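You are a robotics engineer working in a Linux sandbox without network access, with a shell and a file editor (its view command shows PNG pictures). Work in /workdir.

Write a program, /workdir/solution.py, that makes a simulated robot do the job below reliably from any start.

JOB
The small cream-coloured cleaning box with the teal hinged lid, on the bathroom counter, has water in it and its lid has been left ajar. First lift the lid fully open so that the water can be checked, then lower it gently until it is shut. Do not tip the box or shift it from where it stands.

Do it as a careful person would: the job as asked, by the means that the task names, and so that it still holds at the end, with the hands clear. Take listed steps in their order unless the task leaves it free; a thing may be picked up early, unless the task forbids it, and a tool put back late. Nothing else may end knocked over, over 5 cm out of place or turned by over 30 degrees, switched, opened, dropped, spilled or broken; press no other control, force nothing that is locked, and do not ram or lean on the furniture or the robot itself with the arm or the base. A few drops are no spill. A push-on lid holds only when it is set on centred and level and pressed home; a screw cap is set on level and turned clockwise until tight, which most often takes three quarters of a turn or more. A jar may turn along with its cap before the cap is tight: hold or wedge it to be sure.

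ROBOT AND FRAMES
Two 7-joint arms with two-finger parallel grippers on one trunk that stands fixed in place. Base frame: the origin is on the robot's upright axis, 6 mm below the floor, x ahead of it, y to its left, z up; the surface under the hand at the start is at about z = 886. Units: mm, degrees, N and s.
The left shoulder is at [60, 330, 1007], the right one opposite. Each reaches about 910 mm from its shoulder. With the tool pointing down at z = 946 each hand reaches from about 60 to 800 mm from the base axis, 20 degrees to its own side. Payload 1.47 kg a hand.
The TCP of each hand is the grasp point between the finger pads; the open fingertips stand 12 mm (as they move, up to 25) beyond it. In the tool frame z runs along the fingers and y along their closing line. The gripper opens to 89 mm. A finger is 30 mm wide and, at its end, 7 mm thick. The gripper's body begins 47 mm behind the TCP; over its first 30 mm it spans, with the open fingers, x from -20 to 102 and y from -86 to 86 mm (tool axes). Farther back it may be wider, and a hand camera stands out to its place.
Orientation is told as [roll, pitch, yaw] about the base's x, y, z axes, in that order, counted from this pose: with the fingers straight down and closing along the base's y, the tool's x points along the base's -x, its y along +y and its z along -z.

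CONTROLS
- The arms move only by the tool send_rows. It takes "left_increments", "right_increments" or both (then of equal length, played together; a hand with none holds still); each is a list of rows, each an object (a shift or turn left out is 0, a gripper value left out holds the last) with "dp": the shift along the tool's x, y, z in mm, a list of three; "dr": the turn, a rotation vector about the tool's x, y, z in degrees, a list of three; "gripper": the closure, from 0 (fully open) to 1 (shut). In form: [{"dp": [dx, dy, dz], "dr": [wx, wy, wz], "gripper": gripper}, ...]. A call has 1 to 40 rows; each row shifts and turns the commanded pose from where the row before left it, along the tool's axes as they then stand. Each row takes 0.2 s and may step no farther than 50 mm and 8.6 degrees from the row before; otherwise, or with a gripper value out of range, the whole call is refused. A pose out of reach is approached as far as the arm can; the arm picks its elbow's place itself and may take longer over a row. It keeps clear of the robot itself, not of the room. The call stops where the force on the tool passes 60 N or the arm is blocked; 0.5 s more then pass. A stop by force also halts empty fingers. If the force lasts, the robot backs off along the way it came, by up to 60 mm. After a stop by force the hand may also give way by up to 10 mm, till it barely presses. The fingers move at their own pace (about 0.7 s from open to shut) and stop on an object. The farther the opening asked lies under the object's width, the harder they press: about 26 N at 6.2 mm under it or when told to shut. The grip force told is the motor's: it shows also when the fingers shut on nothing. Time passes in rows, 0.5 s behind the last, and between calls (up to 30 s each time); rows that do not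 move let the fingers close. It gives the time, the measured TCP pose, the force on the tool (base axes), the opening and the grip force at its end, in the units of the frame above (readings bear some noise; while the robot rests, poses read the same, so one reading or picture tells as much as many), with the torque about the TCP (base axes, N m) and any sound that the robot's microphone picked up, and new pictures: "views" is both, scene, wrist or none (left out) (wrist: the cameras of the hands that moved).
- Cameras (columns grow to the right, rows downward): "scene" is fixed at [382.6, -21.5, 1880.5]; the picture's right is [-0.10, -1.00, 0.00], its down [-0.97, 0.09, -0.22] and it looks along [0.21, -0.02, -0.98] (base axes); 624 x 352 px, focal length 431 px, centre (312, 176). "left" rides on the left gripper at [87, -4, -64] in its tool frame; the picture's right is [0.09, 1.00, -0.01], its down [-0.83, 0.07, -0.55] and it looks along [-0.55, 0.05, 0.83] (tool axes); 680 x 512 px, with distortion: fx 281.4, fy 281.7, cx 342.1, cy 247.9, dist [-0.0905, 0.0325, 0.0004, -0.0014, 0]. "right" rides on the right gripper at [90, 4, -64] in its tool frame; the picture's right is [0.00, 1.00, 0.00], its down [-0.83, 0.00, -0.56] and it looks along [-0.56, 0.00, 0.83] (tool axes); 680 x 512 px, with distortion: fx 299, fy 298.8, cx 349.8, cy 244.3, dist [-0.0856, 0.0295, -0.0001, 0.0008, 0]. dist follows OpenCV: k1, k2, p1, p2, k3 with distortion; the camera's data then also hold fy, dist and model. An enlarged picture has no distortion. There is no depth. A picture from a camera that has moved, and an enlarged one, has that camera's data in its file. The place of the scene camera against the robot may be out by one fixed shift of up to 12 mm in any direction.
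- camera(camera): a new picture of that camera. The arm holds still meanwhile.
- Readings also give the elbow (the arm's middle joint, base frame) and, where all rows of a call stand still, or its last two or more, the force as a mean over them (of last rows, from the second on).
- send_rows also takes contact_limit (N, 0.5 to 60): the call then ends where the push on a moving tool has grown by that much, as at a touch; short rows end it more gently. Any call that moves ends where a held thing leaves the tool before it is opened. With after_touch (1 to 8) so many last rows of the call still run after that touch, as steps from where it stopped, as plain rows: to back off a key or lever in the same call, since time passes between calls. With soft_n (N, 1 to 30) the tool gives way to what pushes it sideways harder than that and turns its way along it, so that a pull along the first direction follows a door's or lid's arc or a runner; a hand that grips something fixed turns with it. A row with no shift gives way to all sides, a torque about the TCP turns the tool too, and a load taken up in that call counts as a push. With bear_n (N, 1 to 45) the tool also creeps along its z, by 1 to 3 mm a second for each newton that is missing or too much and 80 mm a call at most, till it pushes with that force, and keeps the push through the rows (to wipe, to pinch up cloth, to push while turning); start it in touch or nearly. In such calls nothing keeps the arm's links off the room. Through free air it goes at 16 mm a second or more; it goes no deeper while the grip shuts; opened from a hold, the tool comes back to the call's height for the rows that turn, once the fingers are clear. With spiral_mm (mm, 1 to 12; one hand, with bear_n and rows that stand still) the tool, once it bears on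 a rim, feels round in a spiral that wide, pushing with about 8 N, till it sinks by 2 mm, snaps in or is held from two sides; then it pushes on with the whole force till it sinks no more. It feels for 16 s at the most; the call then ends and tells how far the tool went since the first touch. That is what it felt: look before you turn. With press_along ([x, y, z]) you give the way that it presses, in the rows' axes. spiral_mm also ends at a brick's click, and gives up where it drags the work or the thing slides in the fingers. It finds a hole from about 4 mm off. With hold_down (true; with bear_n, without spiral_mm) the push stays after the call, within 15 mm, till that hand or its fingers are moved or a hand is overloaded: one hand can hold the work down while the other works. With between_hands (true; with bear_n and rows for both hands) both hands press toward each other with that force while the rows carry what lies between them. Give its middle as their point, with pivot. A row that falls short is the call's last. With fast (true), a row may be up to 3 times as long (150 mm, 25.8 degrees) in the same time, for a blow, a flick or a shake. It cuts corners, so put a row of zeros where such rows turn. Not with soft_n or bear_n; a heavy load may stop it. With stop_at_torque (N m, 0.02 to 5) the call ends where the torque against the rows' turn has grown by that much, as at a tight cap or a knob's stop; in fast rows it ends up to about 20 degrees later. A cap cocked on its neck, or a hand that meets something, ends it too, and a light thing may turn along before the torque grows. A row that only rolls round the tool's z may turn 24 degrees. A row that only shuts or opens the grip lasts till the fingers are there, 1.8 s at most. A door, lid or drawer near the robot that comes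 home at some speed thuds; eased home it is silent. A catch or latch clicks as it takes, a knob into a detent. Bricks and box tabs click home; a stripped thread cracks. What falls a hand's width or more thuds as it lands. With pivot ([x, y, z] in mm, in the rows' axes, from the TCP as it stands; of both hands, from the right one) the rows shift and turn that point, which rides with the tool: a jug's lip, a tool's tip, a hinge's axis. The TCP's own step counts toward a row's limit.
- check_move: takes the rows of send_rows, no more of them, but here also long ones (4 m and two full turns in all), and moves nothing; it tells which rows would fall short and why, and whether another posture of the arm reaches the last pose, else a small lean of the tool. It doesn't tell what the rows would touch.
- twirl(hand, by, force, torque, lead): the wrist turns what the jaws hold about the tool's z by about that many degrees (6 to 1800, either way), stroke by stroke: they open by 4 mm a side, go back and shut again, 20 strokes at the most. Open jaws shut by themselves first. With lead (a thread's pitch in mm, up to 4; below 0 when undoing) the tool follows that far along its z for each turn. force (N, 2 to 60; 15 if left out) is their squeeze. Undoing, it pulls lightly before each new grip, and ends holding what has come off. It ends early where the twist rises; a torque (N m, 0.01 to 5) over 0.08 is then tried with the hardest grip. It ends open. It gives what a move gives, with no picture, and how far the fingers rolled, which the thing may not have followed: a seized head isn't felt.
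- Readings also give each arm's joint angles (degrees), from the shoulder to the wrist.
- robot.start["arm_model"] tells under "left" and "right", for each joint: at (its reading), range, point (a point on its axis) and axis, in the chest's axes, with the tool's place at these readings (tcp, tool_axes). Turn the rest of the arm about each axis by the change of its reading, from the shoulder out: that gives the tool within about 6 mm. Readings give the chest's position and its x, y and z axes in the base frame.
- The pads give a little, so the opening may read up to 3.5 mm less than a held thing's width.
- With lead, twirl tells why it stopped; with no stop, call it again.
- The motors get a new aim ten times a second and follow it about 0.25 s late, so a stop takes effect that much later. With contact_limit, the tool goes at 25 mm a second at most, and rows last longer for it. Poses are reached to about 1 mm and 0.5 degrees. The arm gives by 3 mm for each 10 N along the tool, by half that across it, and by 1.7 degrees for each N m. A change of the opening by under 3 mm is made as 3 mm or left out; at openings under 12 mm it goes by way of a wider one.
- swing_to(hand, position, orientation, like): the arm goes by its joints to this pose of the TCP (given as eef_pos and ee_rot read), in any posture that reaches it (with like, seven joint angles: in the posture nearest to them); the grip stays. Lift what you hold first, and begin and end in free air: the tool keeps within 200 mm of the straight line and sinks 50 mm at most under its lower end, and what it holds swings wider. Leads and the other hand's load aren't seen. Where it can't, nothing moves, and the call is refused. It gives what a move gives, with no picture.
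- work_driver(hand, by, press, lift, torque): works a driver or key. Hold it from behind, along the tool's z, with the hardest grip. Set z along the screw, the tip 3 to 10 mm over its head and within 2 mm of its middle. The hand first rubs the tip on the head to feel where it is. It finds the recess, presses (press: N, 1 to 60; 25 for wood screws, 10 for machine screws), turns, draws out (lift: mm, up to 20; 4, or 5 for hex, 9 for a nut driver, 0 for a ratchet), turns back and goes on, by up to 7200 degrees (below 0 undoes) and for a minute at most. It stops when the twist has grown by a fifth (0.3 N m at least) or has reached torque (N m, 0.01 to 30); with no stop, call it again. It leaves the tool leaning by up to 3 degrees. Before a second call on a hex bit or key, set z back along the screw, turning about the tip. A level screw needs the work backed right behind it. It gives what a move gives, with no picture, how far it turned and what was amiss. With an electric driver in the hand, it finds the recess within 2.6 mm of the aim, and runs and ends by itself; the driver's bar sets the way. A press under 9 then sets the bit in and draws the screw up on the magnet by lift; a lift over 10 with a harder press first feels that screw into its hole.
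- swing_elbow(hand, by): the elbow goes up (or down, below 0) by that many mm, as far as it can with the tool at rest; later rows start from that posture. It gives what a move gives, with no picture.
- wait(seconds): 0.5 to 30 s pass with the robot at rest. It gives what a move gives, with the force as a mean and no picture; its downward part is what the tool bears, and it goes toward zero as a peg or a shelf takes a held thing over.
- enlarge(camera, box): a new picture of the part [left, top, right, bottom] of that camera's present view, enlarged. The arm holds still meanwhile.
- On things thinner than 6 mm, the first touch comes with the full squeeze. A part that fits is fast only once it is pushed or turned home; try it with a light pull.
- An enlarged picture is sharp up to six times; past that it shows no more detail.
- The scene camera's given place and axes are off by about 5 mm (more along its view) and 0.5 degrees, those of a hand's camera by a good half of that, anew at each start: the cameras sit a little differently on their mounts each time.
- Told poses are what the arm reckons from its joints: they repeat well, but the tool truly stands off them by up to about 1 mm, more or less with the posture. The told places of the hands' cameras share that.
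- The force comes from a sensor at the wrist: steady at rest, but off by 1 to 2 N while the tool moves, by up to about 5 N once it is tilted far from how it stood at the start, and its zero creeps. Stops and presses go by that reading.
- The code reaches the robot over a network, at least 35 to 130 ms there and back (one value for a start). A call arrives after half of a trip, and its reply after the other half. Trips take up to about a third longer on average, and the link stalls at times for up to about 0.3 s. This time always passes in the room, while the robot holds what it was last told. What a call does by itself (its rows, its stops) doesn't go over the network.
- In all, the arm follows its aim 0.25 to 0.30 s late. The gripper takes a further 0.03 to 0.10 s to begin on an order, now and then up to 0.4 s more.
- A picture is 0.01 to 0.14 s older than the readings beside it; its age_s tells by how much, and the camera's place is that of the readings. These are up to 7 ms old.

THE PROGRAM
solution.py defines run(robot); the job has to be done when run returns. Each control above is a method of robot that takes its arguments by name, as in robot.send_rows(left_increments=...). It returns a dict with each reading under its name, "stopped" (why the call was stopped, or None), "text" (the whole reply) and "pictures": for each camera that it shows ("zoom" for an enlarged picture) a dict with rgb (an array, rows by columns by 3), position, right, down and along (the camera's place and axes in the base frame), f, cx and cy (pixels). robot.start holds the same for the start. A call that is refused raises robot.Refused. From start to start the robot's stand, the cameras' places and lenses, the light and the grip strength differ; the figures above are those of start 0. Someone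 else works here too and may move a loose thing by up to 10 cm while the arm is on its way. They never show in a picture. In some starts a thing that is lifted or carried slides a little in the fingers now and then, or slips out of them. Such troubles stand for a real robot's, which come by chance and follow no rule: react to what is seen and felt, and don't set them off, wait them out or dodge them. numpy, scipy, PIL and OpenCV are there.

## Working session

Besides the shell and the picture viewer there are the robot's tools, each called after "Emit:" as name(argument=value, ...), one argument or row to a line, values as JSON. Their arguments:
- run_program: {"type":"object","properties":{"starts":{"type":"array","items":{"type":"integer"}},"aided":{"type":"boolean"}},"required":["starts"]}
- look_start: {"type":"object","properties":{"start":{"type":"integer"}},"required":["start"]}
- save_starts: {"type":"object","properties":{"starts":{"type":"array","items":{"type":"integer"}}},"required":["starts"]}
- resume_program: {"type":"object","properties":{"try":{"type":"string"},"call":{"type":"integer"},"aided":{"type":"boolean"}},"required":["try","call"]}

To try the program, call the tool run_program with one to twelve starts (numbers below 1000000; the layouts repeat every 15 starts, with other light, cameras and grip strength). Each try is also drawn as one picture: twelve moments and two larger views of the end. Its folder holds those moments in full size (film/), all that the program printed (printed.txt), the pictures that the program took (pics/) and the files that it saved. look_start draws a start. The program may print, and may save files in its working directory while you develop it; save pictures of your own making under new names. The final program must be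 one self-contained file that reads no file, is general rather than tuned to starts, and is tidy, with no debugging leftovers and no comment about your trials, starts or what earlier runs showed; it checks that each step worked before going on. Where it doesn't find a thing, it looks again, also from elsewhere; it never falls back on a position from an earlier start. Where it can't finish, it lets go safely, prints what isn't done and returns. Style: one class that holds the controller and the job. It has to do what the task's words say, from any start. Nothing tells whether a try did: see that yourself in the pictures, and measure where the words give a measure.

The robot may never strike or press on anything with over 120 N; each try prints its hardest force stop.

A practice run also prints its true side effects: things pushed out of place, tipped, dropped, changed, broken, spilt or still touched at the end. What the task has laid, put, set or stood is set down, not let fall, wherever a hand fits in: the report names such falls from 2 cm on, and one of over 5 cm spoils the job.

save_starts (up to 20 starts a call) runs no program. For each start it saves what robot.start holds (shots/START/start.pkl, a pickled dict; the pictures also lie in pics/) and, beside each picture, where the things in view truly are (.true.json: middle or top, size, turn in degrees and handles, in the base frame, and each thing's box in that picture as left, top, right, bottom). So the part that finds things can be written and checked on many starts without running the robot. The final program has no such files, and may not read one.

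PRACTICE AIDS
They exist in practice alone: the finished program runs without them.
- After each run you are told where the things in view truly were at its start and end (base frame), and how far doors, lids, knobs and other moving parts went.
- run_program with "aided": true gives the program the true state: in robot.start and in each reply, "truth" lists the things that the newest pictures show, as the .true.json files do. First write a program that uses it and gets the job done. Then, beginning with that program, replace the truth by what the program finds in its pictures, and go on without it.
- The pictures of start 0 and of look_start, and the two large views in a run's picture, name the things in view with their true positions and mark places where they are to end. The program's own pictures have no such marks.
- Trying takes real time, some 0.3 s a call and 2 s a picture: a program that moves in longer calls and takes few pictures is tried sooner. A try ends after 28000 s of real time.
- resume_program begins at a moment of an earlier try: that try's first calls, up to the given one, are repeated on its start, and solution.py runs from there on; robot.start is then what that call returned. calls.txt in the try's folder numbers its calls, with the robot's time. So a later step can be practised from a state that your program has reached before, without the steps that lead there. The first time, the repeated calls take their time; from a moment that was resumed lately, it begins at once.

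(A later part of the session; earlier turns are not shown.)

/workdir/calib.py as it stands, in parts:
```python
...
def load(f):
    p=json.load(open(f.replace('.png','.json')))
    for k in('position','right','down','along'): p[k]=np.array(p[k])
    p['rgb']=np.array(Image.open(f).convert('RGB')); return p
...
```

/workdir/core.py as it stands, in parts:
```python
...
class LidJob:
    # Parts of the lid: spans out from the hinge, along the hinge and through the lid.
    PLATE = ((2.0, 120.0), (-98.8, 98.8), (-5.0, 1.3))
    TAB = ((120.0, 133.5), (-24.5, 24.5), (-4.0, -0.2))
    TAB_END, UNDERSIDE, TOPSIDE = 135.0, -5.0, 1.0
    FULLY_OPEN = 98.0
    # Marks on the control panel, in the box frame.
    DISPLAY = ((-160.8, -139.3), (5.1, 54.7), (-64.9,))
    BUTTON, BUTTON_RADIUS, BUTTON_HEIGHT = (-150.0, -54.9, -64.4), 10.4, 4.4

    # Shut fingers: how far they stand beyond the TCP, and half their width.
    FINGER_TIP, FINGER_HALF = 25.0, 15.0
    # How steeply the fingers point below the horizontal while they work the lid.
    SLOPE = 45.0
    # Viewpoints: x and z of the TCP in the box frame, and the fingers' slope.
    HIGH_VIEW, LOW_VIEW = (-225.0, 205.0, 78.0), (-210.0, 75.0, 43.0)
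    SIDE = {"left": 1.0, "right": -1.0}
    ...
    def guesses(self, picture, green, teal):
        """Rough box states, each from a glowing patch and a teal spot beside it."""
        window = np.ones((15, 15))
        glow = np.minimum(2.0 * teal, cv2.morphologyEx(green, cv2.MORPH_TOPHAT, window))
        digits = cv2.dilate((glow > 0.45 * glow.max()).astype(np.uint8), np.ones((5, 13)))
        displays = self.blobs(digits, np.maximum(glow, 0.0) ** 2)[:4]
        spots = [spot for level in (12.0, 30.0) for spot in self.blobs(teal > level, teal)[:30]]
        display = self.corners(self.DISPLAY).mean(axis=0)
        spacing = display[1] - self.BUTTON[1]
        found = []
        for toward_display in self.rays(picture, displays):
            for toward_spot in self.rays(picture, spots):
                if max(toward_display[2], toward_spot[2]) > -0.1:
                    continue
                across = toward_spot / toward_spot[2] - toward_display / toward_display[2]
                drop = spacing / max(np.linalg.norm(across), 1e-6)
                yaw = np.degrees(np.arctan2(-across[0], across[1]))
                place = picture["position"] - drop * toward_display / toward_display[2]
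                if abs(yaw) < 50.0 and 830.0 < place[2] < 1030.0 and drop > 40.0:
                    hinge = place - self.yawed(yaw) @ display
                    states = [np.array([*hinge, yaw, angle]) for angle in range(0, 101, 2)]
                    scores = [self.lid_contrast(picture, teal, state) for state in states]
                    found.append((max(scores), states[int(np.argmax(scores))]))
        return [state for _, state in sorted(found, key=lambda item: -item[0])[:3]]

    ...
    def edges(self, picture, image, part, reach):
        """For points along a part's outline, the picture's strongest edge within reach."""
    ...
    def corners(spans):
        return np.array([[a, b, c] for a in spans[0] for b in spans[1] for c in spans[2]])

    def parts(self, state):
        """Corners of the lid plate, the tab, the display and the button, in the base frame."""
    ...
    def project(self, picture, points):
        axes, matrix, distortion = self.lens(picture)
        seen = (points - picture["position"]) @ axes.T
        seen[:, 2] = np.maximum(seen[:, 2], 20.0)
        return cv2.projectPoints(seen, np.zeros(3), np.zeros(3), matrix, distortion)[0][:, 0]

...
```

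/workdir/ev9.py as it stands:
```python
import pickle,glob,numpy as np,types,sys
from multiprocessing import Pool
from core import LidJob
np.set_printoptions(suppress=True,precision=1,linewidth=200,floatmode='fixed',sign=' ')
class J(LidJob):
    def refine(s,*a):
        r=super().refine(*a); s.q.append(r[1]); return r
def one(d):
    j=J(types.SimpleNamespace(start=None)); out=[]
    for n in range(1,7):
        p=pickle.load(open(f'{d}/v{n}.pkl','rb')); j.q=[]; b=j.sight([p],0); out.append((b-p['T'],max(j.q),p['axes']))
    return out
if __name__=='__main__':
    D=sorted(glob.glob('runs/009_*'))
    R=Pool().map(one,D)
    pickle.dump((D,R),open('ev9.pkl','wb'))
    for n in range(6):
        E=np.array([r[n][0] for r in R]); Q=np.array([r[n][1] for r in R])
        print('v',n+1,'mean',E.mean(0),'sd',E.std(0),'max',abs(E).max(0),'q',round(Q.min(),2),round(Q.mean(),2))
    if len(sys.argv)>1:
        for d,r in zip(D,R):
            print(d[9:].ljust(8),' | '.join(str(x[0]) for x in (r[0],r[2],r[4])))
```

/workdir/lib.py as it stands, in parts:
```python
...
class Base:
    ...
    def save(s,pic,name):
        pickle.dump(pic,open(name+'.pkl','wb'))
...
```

```bash
cd /workdir && cat > calib2.py <<'EOF'
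import pickle,glob,numpy as np,types,sys,cv2
from core import LidJob
from scipy.optimize import least_squares
from scipy.spatial.transform import Rotation as Rot
from scipy.sparse import lil_matrix
np.set_printoptions(suppress=True,precision=2,linewidth=200,floatmode='fixed',sign=' ')
j=LidJob(types.SimpleNamespace(start=None))
D=sorted(glob.glob('runs/009_*'))
V=[(k,pickle.load(open(f'{d}/v{n}.pkl','rb'))) for k,d in enumerate(D) for n in range(1,7)]
names='r0 r1 w n0 n1 t1 tw tn0 tn1 dx0 dx1 dy0 dy1 dz bx by bz br bh'.split()
g0=np.array([2,120,98.8,-5,1.3,133.5,24.5,-4,-.2,-160.8,-139.3,5.1,54.7,-64.9,-150,-54.9,-64.4,10.4,4.4])
gs=np.array([3,3,3,1,1,3,3,1,1,3,3,3,3,2,2,2,2,2,1.])
ps=np.array([2.5,2.5,2.5,.3,.3,.3,.4,.4,.4,.2,float(sys.argv[1])])
def setm(g):
    d=dict(zip(names,g))
    j.PLATE=((d['r0'],d['r1']),(-d['w'],d['w']),(d['n0'],d['n1'])); j.TAB=((d['r1'],d['t1']),(-d['tw'],d['tw']),(d['tn0'],d['tn1']))
    j.DISPLAY=((d['dx0'],d['dx1']),(d['dy0'],d['dy1']),(d['dz'],)); j.BUTTON=(d['bx'],d['by'],d['bz']); j.BUTTON_RADIUS=d['br']; j.BUTTON_HEIGHT=d['bh']
def cam(pic,x):
    A=np.stack([pic['right'],pic['down'],pic['along']],1); q=dict(pic); q['position']=pic['position']+A@x[:3]
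    A=A@Rot.from_rotvec(np.radians(x[3:6])).as_matrix(); q['right'],q['down'],q['along']=A.T
    q['f']=pic['f']*(1+x[10]/100); q['fy']=pic['fy']*(1+x[10]/100)
    return q,pic['T']+[*x[6:10],0]
def maps(p):
    rgb=cv2.GaussianBlur(np.asarray(p['rgb'],np.float32),(0,0),.8); red,green=rgb[...,0].copy(),rgb[...,1]
    teal=green-red*float(np.median(green/(red+1)))
    per=p['f']/((j.parts(p['T'])[2][0]-p['position'])@p['along']); n=int(7*per)|1
    return teal,teal,-.5*cv2.morphologyEx(red,cv2.MORPH_OPEN,np.ones((n,n))),teal
M=[maps(p) for _,p in V]
x=np.concatenate([g0,np.zeros(11*len(D))]); G=len(g0)
for reach in (5,3.5,3):
    setm(x[:G]); obs=[]
    for (k,p),m in zip(V,M):
        c,s=cam(p,x[G+11*k:G+11*k+11]); P=j.parts(s); o=[]
        H=[cv2.convexHull(j.project(c,q).astype(np.float32)) for q in P[:2]]
        for i in range(4):
            mix,f,n,ok=j.edges(c,m[i],P[i],reach)
            if i<2: ok=ok&np.array([cv2.pointPolygonTest(H[1-i],tuple(map(float,u)),True)<-3 for u in j.project(c,mix@P[i])])
            o.append((mix[ok],f[ok],n[ok]))
        obs.append(o)
    def view(x,vi):
        k,p=V[vi]; c,s=cam(p,x[G+11*k:G+11*k+11]); P=j.parts(s)
        X=np.concatenate([o[0]@q for o,q in zip(obs[vi],P)]); return ((j.project(c,X)-np.concatenate([o[1] for o in obs[vi]]))*np.concatenate([o[2] for o in obs[vi]])).sum(1)
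    def res(x):
        setm(x[:G]); r=np.concatenate([view(x,i) for i in range(len(V))])
        r=np.sign(r)*.6*np.sqrt(np.log1p((r/.6)**2))
        return np.concatenate([r,2*(x[:G]-g0)/gs,2*x[G:]/np.tile(ps,len(D))])
    N=[len(view(x,i)) for i in range(len(V))]; S=np.zeros((sum(N)+len(x),len(x)),bool); S[:sum(N),:G]=1; a=0
    for (k,_),n in zip(V,N): S[a:a+n,G+11*k:G+11*k+11]=1; a+=n
    S[a:]=np.eye(len(x))
    for it in range(4):
        r0=res(x); Jm=np.zeros(S.shape)
        for c in range(G+11):
            cols=[c] if c<G else list(range(c,len(x),11)); y=x.copy(); y[cols]+=1e-3; d=(res(y)-r0)/1e-3
            for cc in cols: Jm[:,cc]=d*S[:,cc]
        x=x-np.linalg.solve(Jm.T@Jm,Jm.T@r0)
    print(reach,np.median(abs(r0)))
print({n:round(float(v),1) for n,v in zip(names,x)}); print(x[G:].reshape(-1,11)); print(x[G:].reshape(-1,11).mean(0),x[G:].reshape(-1,11).std(0))
EOF
time python3 calib2.py 0.01; python3 calib2.py 1
```

```text
5 0.4341213059217902
3.5 0.36237203341038793
3 0.35147866997359356
{'r0': 0.3, 'r1': 120.4, 'w': 98.7, 'n0': -2.5, 'n1': 1.2, 't1': 132.8, 'tw': 24.3, 'tn0': -4.9, 'tn1': -0.4, 'dx0': -161.2, 'dx1': -137.7, 'dy0': 5.1, 'dy1': 55.1, 'dz': -66.3, 'bx': -150.5, 'by': -54.6, 'bz': -63.4, 'br': 10.3, 'bh': 3.4}
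[[ 1.73 -0.71 -1.25 -0.12  0.16 -0.07 -0.07 -0.04  0.07 -0.04 -0.00]
 [-0.25 -4.04 -0.69  0.15  0.08  0.03 -0.26 -0.02  0.27 -0.03 -0.00]
 [ 0.06 -3.00 -2.99 -0.06 -0.06 -0.10 -0.01 -0.00  0.42 -0.03  0.00]
 [-2.25  2.17 -2.40  0.11 -0.08 -0.44  0.43  0.04 -0.42 -0.18 -0.00]
 [-1.55  1.70 -3.83  0.28 -0.09 -0.03  0.41  0.04 -0.25  0.03 -0.00]
 [ 0.92  0.04 -1.73  0.20  0.22  0.21  0.10 -0.01  0.00 -0.09 -0.00]
 [-1.78  0.59  1.06 -0.26 -0.10  0.22  0.20  0.03 -0.01 -0.01  0.00]
 [ 1.42 -0.43 -5.54  0.18  0.08  0.13  0.10 -0.02 -0.06  0.06 -0.00]
 [-3.16 -0.50  3.45 -0.24 -0.15  0.18 -0.14  0.07  0.13  0.13  0.00]
 [-1.28 -3.25  1.66  0.06 -0.00  0.16 -0.05  0.03  0.40  0.14  0.00]]
[-0.61 -0.74 -1.23  0.03  0.00  0.03  0.07  0.01  0.06 -0.00 -0.00] [ 1.56  1.98  2.57  0.18  0.12  0.19  0.21  0.03  0.25  0.09  0.00]
5 0.4264152610839458
3.5 0.358271996977701
3 0.34651855578026985
{'r0': 0.3, 'r1': 120.5, 'w': 98.8, 'n0': -2.5, 'n1': 1.2, 't1': 132.8, 'tw': 24.3, 'tn0': -4.9, 'tn1': -0.4, 'dx0': -161.4, 'dx1': -137.9, 'dy0': 5.1, 'dy1': 55.0, 'dz': -66.2, 'bx': -150.6, 'by': -54.5, 'bz': -63.3, 'br': 10.3, 'bh': 3.4}
[[ 1.74 -0.68 -0.94 -0.11  0.16 -0.07 -0.06 -0.04  0.06 -0.04 -0.15]
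 [-0.29 -3.98 -0.30  0.17  0.08  0.04 -0.25 -0.02  0.27 -0.03 -0.18]
 [ 0.08 -3.01 -2.97 -0.05 -0.07 -0.10 -0.00 -0.00  0.36 -0.02  0.01]
 [-2.29  2.43 -0.73  0.15 -0.07 -0.44  0.44  0.04 -0.28 -0.18 -0.75]
 [-1.64  1.81 -2.50  0.30 -0.07 -0.03  0.41  0.05 -0.17  0.04 -0.59]
 [ 0.91  0.10 -1.23  0.22  0.22  0.21  0.12 -0.01 -0.00 -0.09 -0.22]
 [-1.79  0.59  0.99 -0.25 -0.10  0.22  0.21  0.03 -0.05 -0.01  0.03]
 [ 1.43 -0.31 -4.23  0.18  0.07  0.12  0.14 -0.02  0.08  0.07 -0.61]
 [-3.13 -0.53  3.02 -0.23 -0.15  0.18 -0.13  0.07  0.07  0.13  0.17]
 [-1.26 -3.41  0.68  0.05 -0.01  0.16 -0.04  0.03  0.24  0.14  0.44]]
[-0.62 -0.70 -0.82  0.04  0.01  0.03  0.08  0.01  0.06 -0.00 -0.18] [ 1.57  2.05  1.99  0.18  0.12  0.19  0.21  0.03  0.19  0.09  0.36]
real	0m6.004s
user	0m6.990s
sys	0m0.303s
```

```bash
cd /workdir && python3 - <<'EOF'
s=open('core.py').read()
s=s.replace("PLATE = ((2.0, 120.0), (-98.8, 98.8), (-5.0, 1.3))","PLATE = ((0.3, 120.4), (-98.7, 98.7), (-2.5, 1.2))")
s=s.replace("TAB = ((120.0, 133.5), (-24.5, 24.5), (-4.0, -0.2))","TAB = ((120.4, 132.8), (-24.3, 24.3), (-4.9, -0.4))")
s=s.replace("DISPLAY = ((-160.8, -139.3), (5.1, 54.7), (-64.9,))","DISPLAY = ((-161.2, -137.7), (5.1, 55.1), (-66.3,))")
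s=s.replace("(-150.0, -54.9, -64.4), 10.4, 4.4","(-150.5, -54.6, -63.4), 10.3, 3.4")
open('core.py','w').write(s)
EOF
grep -n "PLATE =\|TAB =\|DISPLAY =\|BUTTON_HEIGHT =" core.py
python3 ev9.py v
cat > two.py <<'EOF'
import pickle,numpy as np
np.set_printoptions(suppress=True,precision=1,linewidth=200,floatmode='fixed',sign=' ')
D,R=pickle.load(open('ev9.pkl','rb'))
for a,b in((0,2),(0,3),(1,2),(1,3),(4,5)):
  for lam in(1e3,.3,.1,.04):
    E=[]
    for r in R:
        h,l=r[a],r[b]; ch=h[2]-l[2]; c=np.linalg.solve(ch.T@ch+lam*np.eye(3),ch.T@(h[0]-l[0])[:3])
        E.append(.5*(l[0][:3]-l[2]@c+h[0][:3]-h[2]@c))
    E=np.array(E); print(a+1,b+1,lam,E.mean(0),E.std(0),abs(E).max(0))
EOF
python3 two.py
```

```text
20:    PLATE = ((0.3, 120.4), (-98.7, 98.7), (-2.5, 1.2))
21:    TAB = ((120.4, 132.8), (-24.3, 24.3), (-4.9, -0.4))
25:    DISPLAY = ((-161.2, -137.7), (5.1, 55.1), (-66.3,))
26:    BUTTON, BUTTON_RADIUS, BUTTON_HEIGHT = (-150.5, -54.6, -63.4), 10.3, 3.4
v 1 mean [ 0.9  0.6  0.8 -0.0 -0.2] sd [ 2.5  2.1  2.7  0.4  0.2] max [ 5.3  4.0  5.1  0.8  0.6] q 0.84 0.9
v 2 mean [ 1.3  0.6  0.1 -0.1  0.1] sd [ 2.4  2.1  2.5  0.4  0.2] max [ 4.9  4.0  4.2  0.9  0.4] q 0.86 0.9
v 3 mean [ 7.5  0.3 -3.9  0.2  2.0] sd [ 5.5  3.0  3.7  0.7  1.2] max [ 14.8   5.8  10.0   1.4   3.5] q 0.53 0.62
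v 4 mean [ 4.2  0.1 -0.7 -0.3  1.1] sd [ 5.1  2.4  3.5  0.6  1.5] max [ 14.6   4.1   5.6   1.0   4.0] q 0.52 0.6
v 5 mean [ 1.6  0.8 -0.4  0.1  0.3] sd [ 2.7  2.2  2.7  0.4  0.4] max [ 5.8  4.2  4.8  0.8  1.1] q 0.94 0.96
v 6 mean [ 1.9  0.7  0.5  0.0  0.6] sd [ 2.9  2.1  2.4  0.3  0.6] max [ 6.5  3.6  4.5  0.7  1.6] q 0.88 0.93
start1   [ 0.3 -3.1 -0.7 -0.2 -0.1] | [ 6.5 -4.5 -5.2 -0.3  2.3] | [ 0.3 -2.8 -1.4 -0.1  0.6]
start11  [ 2.4  0.2  4.8  0.0 -0.5] | [ 1.9  1.3  3.9  0.5  0.3] | [ 3.9  0.2  2.8  0.1  0.7]
start14  [ 2.2 -0.1  1.6 -0.4 -0.0] | [14.7 -2.6 -5.2 -0.7  3.5] | [ 3.2  0.5  0.2 -0.0 -0.0]
start15  [ 0.6  1.7 -2.5 -0.8 -0.2] | [ 11.7  -1.7 -10.0  -1.0   3.0] | [ 2.1  1.9 -4.6 -0.8  1.1]
start19  [ 3.0  1.8 -2.2 -0.1 -0.6] | [ 5.5  2.1 -2.8  0.1  0.5] | [ 3.4  2.4 -2.8  0.1 -0.0]
start3   [ 1.2 -1.7  1.3  0.1 -0.4] | [ 9.4  1.1 -5.3  0.9  2.5] | [ 2.1 -1.9 -0.6  0.1  0.1]
start5   [-2.1  3.2 -0.3  0.3  0.2] | [ 6.1  5.8 -6.7  1.4  2.5] | [-2.3  3.1 -1.2  0.3 -0.1]
start6   [ 5.3 -1.3 -2.1  0.2 -0.3] | [14.8 -1.8 -6.1  0.4  2.9] | [ 5.8 -1.0 -2.9  0.4  0.4]
start7   [-4.3  4.0  2.7  0.4  0.1] | [-4.1  4.3  0.4  0.8  0.2] | [-3.6  4.2  1.5  0.6  0.0]
start9   [ 0.2  1.5  5.1  0.4 -0.1] | [ 7.9 -0.9 -2.4  0.5  3.0] | [ 0.6  1.7  4.8  0.5 -0.2]
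1 3 1000.0 [ 4.2  0.5 -1.6] [ 3.7  2.4  3.0] [ 10.1   4.5   6.2]
1 3 0.3 [ 8.2  0.5  4.1] [ 5.0  2.3  2.6] [ 14.4   4.4   8.7]
1 3 0.1 [ 10.0   0.5   6.6] [ 5.7  2.3  3.7] [ 17.0   4.5  13.2]
1 3 0.04 [ 10.9   0.5   7.8] [ 6.1  2.3  4.3] [ 18.2   4.5  15.5]
1 4 1000.0 [ 2.5  0.4  0.1] [ 3.3  2.2  2.7] [ 8.4  3.6  5.2]
1 4 0.3 [ 3.7  0.4  2.7] [ 4.1  2.2  2.6] [ 12.4   3.7   8.9]
1 4 0.1 [ 4.0  0.4  3.4] [ 4.6  2.2  3.5] [ 13.6   3.8  11.7]
1 4 0.04 [ 4.2  0.4  3.8] [ 4.8  2.2  3.8] [ 14.1   3.8  12.9]
2 3 1000.0 [ 4.4  0.4 -1.9] [ 3.6  2.4  2.9] [ 9.9  4.6  6.6]
2 3 0.3 [ 7.6  0.5  3.1] [ 4.6  2.4  1.9] [ 13.2   4.3   6.4]
2 3 0.1 [ 8.6  0.5  4.7] [ 5.0  2.3  2.6] [ 14.5   4.4   8.7]
2 3 0.04 [ 9.1  0.5  5.4] [ 5.2  2.3  3.0] [ 15.1   4.4   9.9]
2 4 1000.0 [ 2.7  0.3 -0.3] [ 3.3  2.1  2.6] [ 9.1  3.5  4.5]
2 4 0.3 [ 3.3  0.3  1.8] [ 3.9  2.2  1.9] [ 11.5   3.6   6.1]
2 4 0.1 [ 3.4  0.3  2.3] [ 4.2  2.2  2.5] [ 12.0   3.6   7.8]
2 4 0.04 [ 3.4  0.3  2.5] [ 4.3  2.2  2.7] [ 12.2   3.6   8.5]
5 6 1000.0 [ 1.7  0.8  0.0] [ 2.8  2.1  2.5] [ 6.1  3.9  4.6]
5 6 0.3 [ 1.0  0.7  0.3] [ 2.3  2.1  2.1] [ 4.5  3.9  4.3]
5 6 0.1 [ 0.3  0.7  0.5] [ 2.0  2.1  1.8] [ 3.9  3.9  3.9]
5 6 0.04 [-0.2  0.7  0.7] [ 1.7  2.1  1.6] [ 3.9  3.9  3.6]
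```

```bash
cd /workdir && sed -i 's/^print({n:round/pickle.dump(x[G:].reshape(-1,11),open("camerr.pkl","wb")); print({n:round/' calib2.py && python3 calib2.py 0.01 >/dev/null && cat > fing.py <<'EOF'
import pickle,glob,numpy as np,types,sys,cv2
from core import LidJob
from PIL import Image
from scipy.spatial.transform import Rotation as Rot
j=LidJob(types.SimpleNamespace(start=None))
D=sorted(glob.glob('runs/009_*')); X=pickle.load(open('camerr.pkl','rb'))
def cam(pic,x):
    A=np.stack([pic['right'],pic['down'],pic['along']],1); q=dict(pic); q['position']=pic['position']+A@x[:3]
    A=A@Rot.from_rotvec(np.radians(x[3:6])).as_matrix(); q['right'],q['down'],q['along']=A.T
    return q
if __name__=='__main__':
  W=Image.new('RGB',(1500,1080))
  for r,k in enumerate([0,7]):
    p=pickle.load(open(f'{D[k]}/v1.pkl','rb')); c=cam(p,X[k]); s=3
    im=(255*(p['rgb']/255.)**.5).astype(np.uint8); im=cv2.resize(im,None,fx=s,fy=s,interpolation=cv2.INTER_CUBIC)
    for sg in(1,-1):
        P=np.array([[x,sg*y,z] for x in(-15,15) for y,z in((44.4,12),(51.4,12),(44.4,-20),(58,-20))])@p['axes'].T+p['tcp']
        for u in j.project(c,P)*s: cv2.circle(im,tuple(np.round(u).astype(int).tolist()),3,(255,0,0),-1)
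    W.paste(Image.fromarray(im[200*s:380*s,100*s:600*s]),(0,540*r))
  W.save('m1.png')
EOF
python3 fing.py
```

```text
(no output)
```

View /workdir/m1.png

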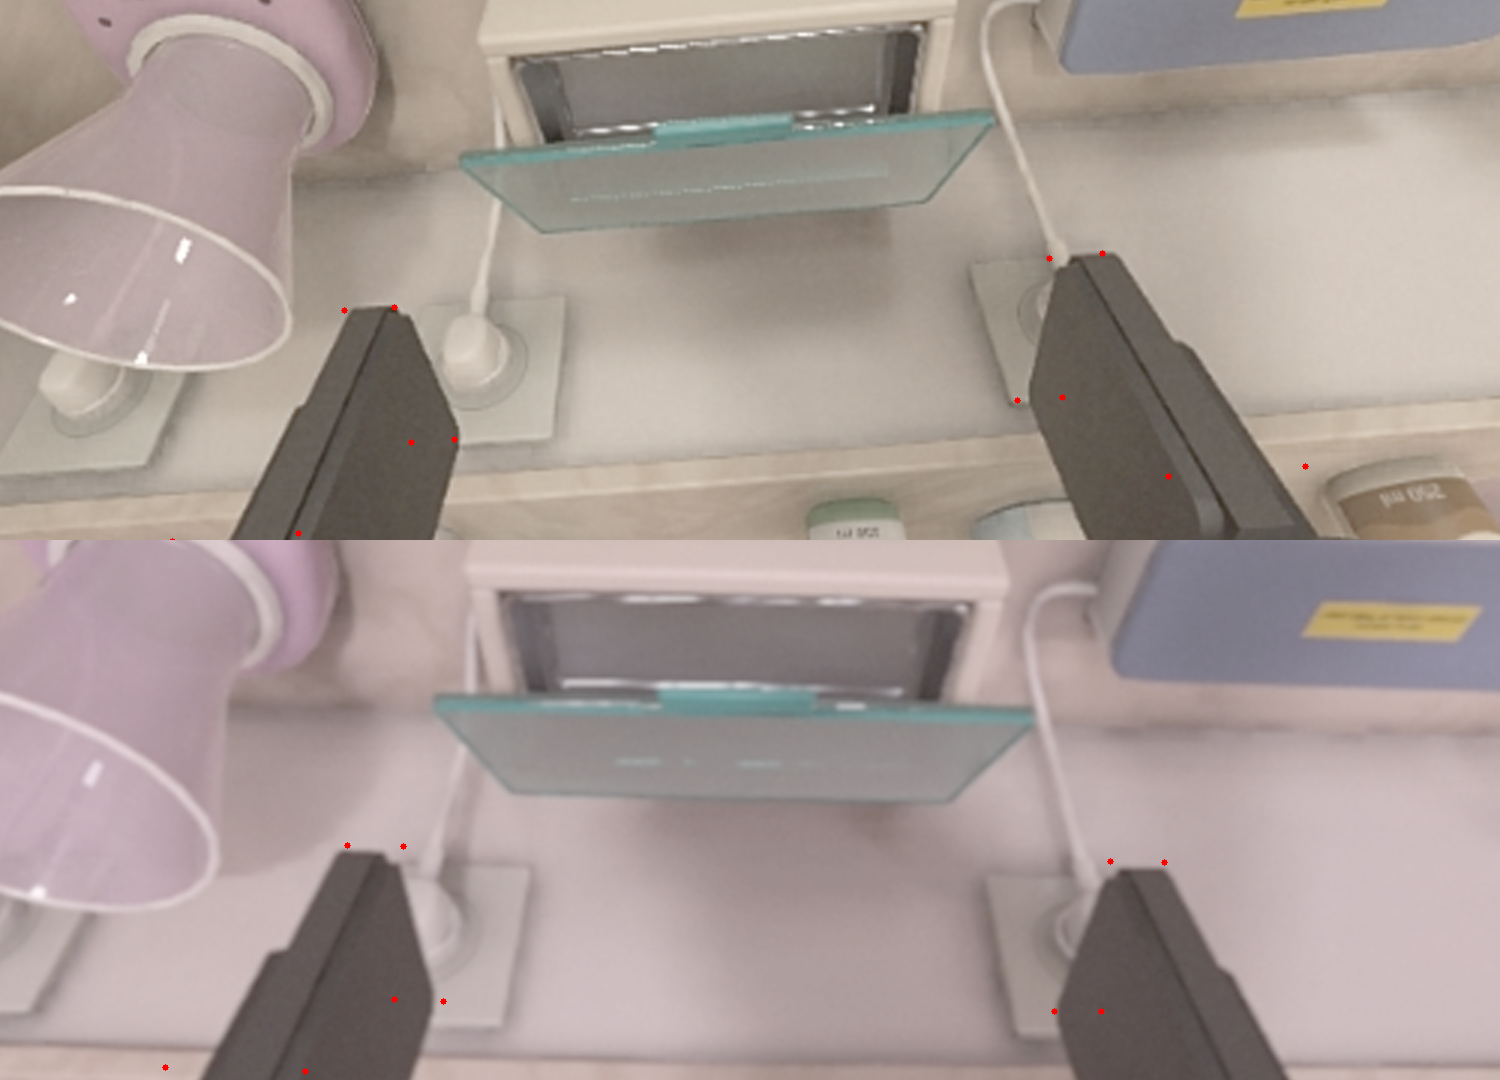

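```bash
cd /workdir && cat > fing2.py <<'EOF'
from fing import *
from scipy.optimize import least_squares
np.set_printoptions(suppress=True,precision=1,linewidth=200,floatmode='fixed',sign=' ')
V=[(k,n,pickle.load(open(f'{d}/v{n}.pkl','rb'))) for k,d in enumerate(D) for n in(1,2,5,6)]
def img(p):
    g=cv2.GaussianBlur(p['rgb'].astype(np.float32).mean(2),(0,0),.8); return -30*np.log(g+10)
I=[img(p) for _,_,p in V]
def tips(g,p,sh=0): return [(j.corners(((g[0],g[1]),(g[2],g[3]),(-4,g[4])))*[1,s,1]+sh)@p['axes'].T+p['tcp'] for s in(1,-1)]
g=np.array([-15,15,44.4,51.4,12.]); g0=g.copy()
for reach in(8,6,6):
    O=[[j.edges(cam(p,X[k]),im,t,reach) for t in tips(g,p)] for (k,n,p),im in zip(V,I)]
    f=lambda g:np.concatenate([((j.project(cam(p,X[k]),m@t)-fo)*no).sum(1)*ok for (k,n,p),o in zip(V,O) for t,(m,fo,no,ok) in zip(tips(g,p),o)]+[(g-g0)*3]*3)
    g=least_squares(f,g,loss='soft_l1',f_scale=2).x; print(g)
_,R=pickle.load(open('ev9.pkl','rb')); E={}
for (k,n,p),im in zip(V,I):
    sh=np.zeros(3)
    for reach in(20,12,6,3,3):
        o=[j.edges(p,im,t,reach) for t in tips(g,p,sh)]
        f=lambda s:np.concatenate([((j.project(p,m@t)-fo)*no).sum(1)*ok for t,(m,fo,no,ok) in zip(tips(g,p,s),o)])
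        sh=least_squares(f,sh,loss='cauchy',f_scale=.25*reach).x
    q=np.mean(np.concatenate([e[3] for e in o])&(abs(f(sh))<1.5))
    e=R[k][n-1][0][:3]-p['axes']@sh; E.setdefault(n,[]).append([*e,q*10])
    if n in(1,): print(D[k][9:],n,sh,round(q,2),e)
for n,e in E.items(): e=np.array(e); print(n,e.mean(0),e.std(0),abs(e).max(0),e[:,3].min())
EOF
python3 fing2.py
```

```text
[-15.3  14.5  45.0  52.3  12.1]
[-15.5  14.1  45.2  52.7  12.5]
[-16.3  13.6  45.5  53.0  13.0]
start1 1 [-1.4 -0.9  1.8] 0.66 [-1.4 -2.1  0.8]
start11 1 [-4.0 -0.6 -2.4] 0.64 [-1.0  0.4  1.6]
start14 1 [-3.4 -0.7  1.3] 0.64 [-1.4  0.2  2.2]
start15 1 [ 0.6  2.3  3.0] 0.57 [ 0.5 -0.6  0.6]
start19 1 [-0.8  1.9  4.1] 0.65 [ 1.3 -0.1  1.6]
start3 1 [-1.3 -1.1  1.0] 0.64 [-0.2 -0.7  2.1]
start5 1 [ 1.7  2.5  0.1] 0.65 [-0.7  0.6  0.2]
start6 1 [-4.5 -1.9  3.6] 0.64 [-0.0  0.1  0.5]
start7 1 [ 1.7  3.9 -3.2] 0.65 [-1.6  0.5 -0.1]
start9 1 [-1.3  0.3 -3.0] 0.63 [-0.4  1.2  1.9]
1 [-0.5 -0.1  1.1  6.4] [ 0.9  0.9  0.8  0.3] [ 1.6  2.1  2.2  6.6] 5.655737704918033
2 [-0.0 -0.0  0.6  6.4] [ 0.6  0.8  0.7  0.2] [ 1.2  1.6  1.7  6.7] 5.737704918032787
5 [-0.1  0.3  0.1  6.4] [ 0.8  0.8  0.9  0.3] [ 1.2  1.5  1.6  6.6] 5.333333333333333
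6 [ 0.2 -0.0  0.4  6.4] [ 0.6  0.8  0.7  0.2] [ 1.3  1.7  1.3  6.5] 5.666666666666666
```

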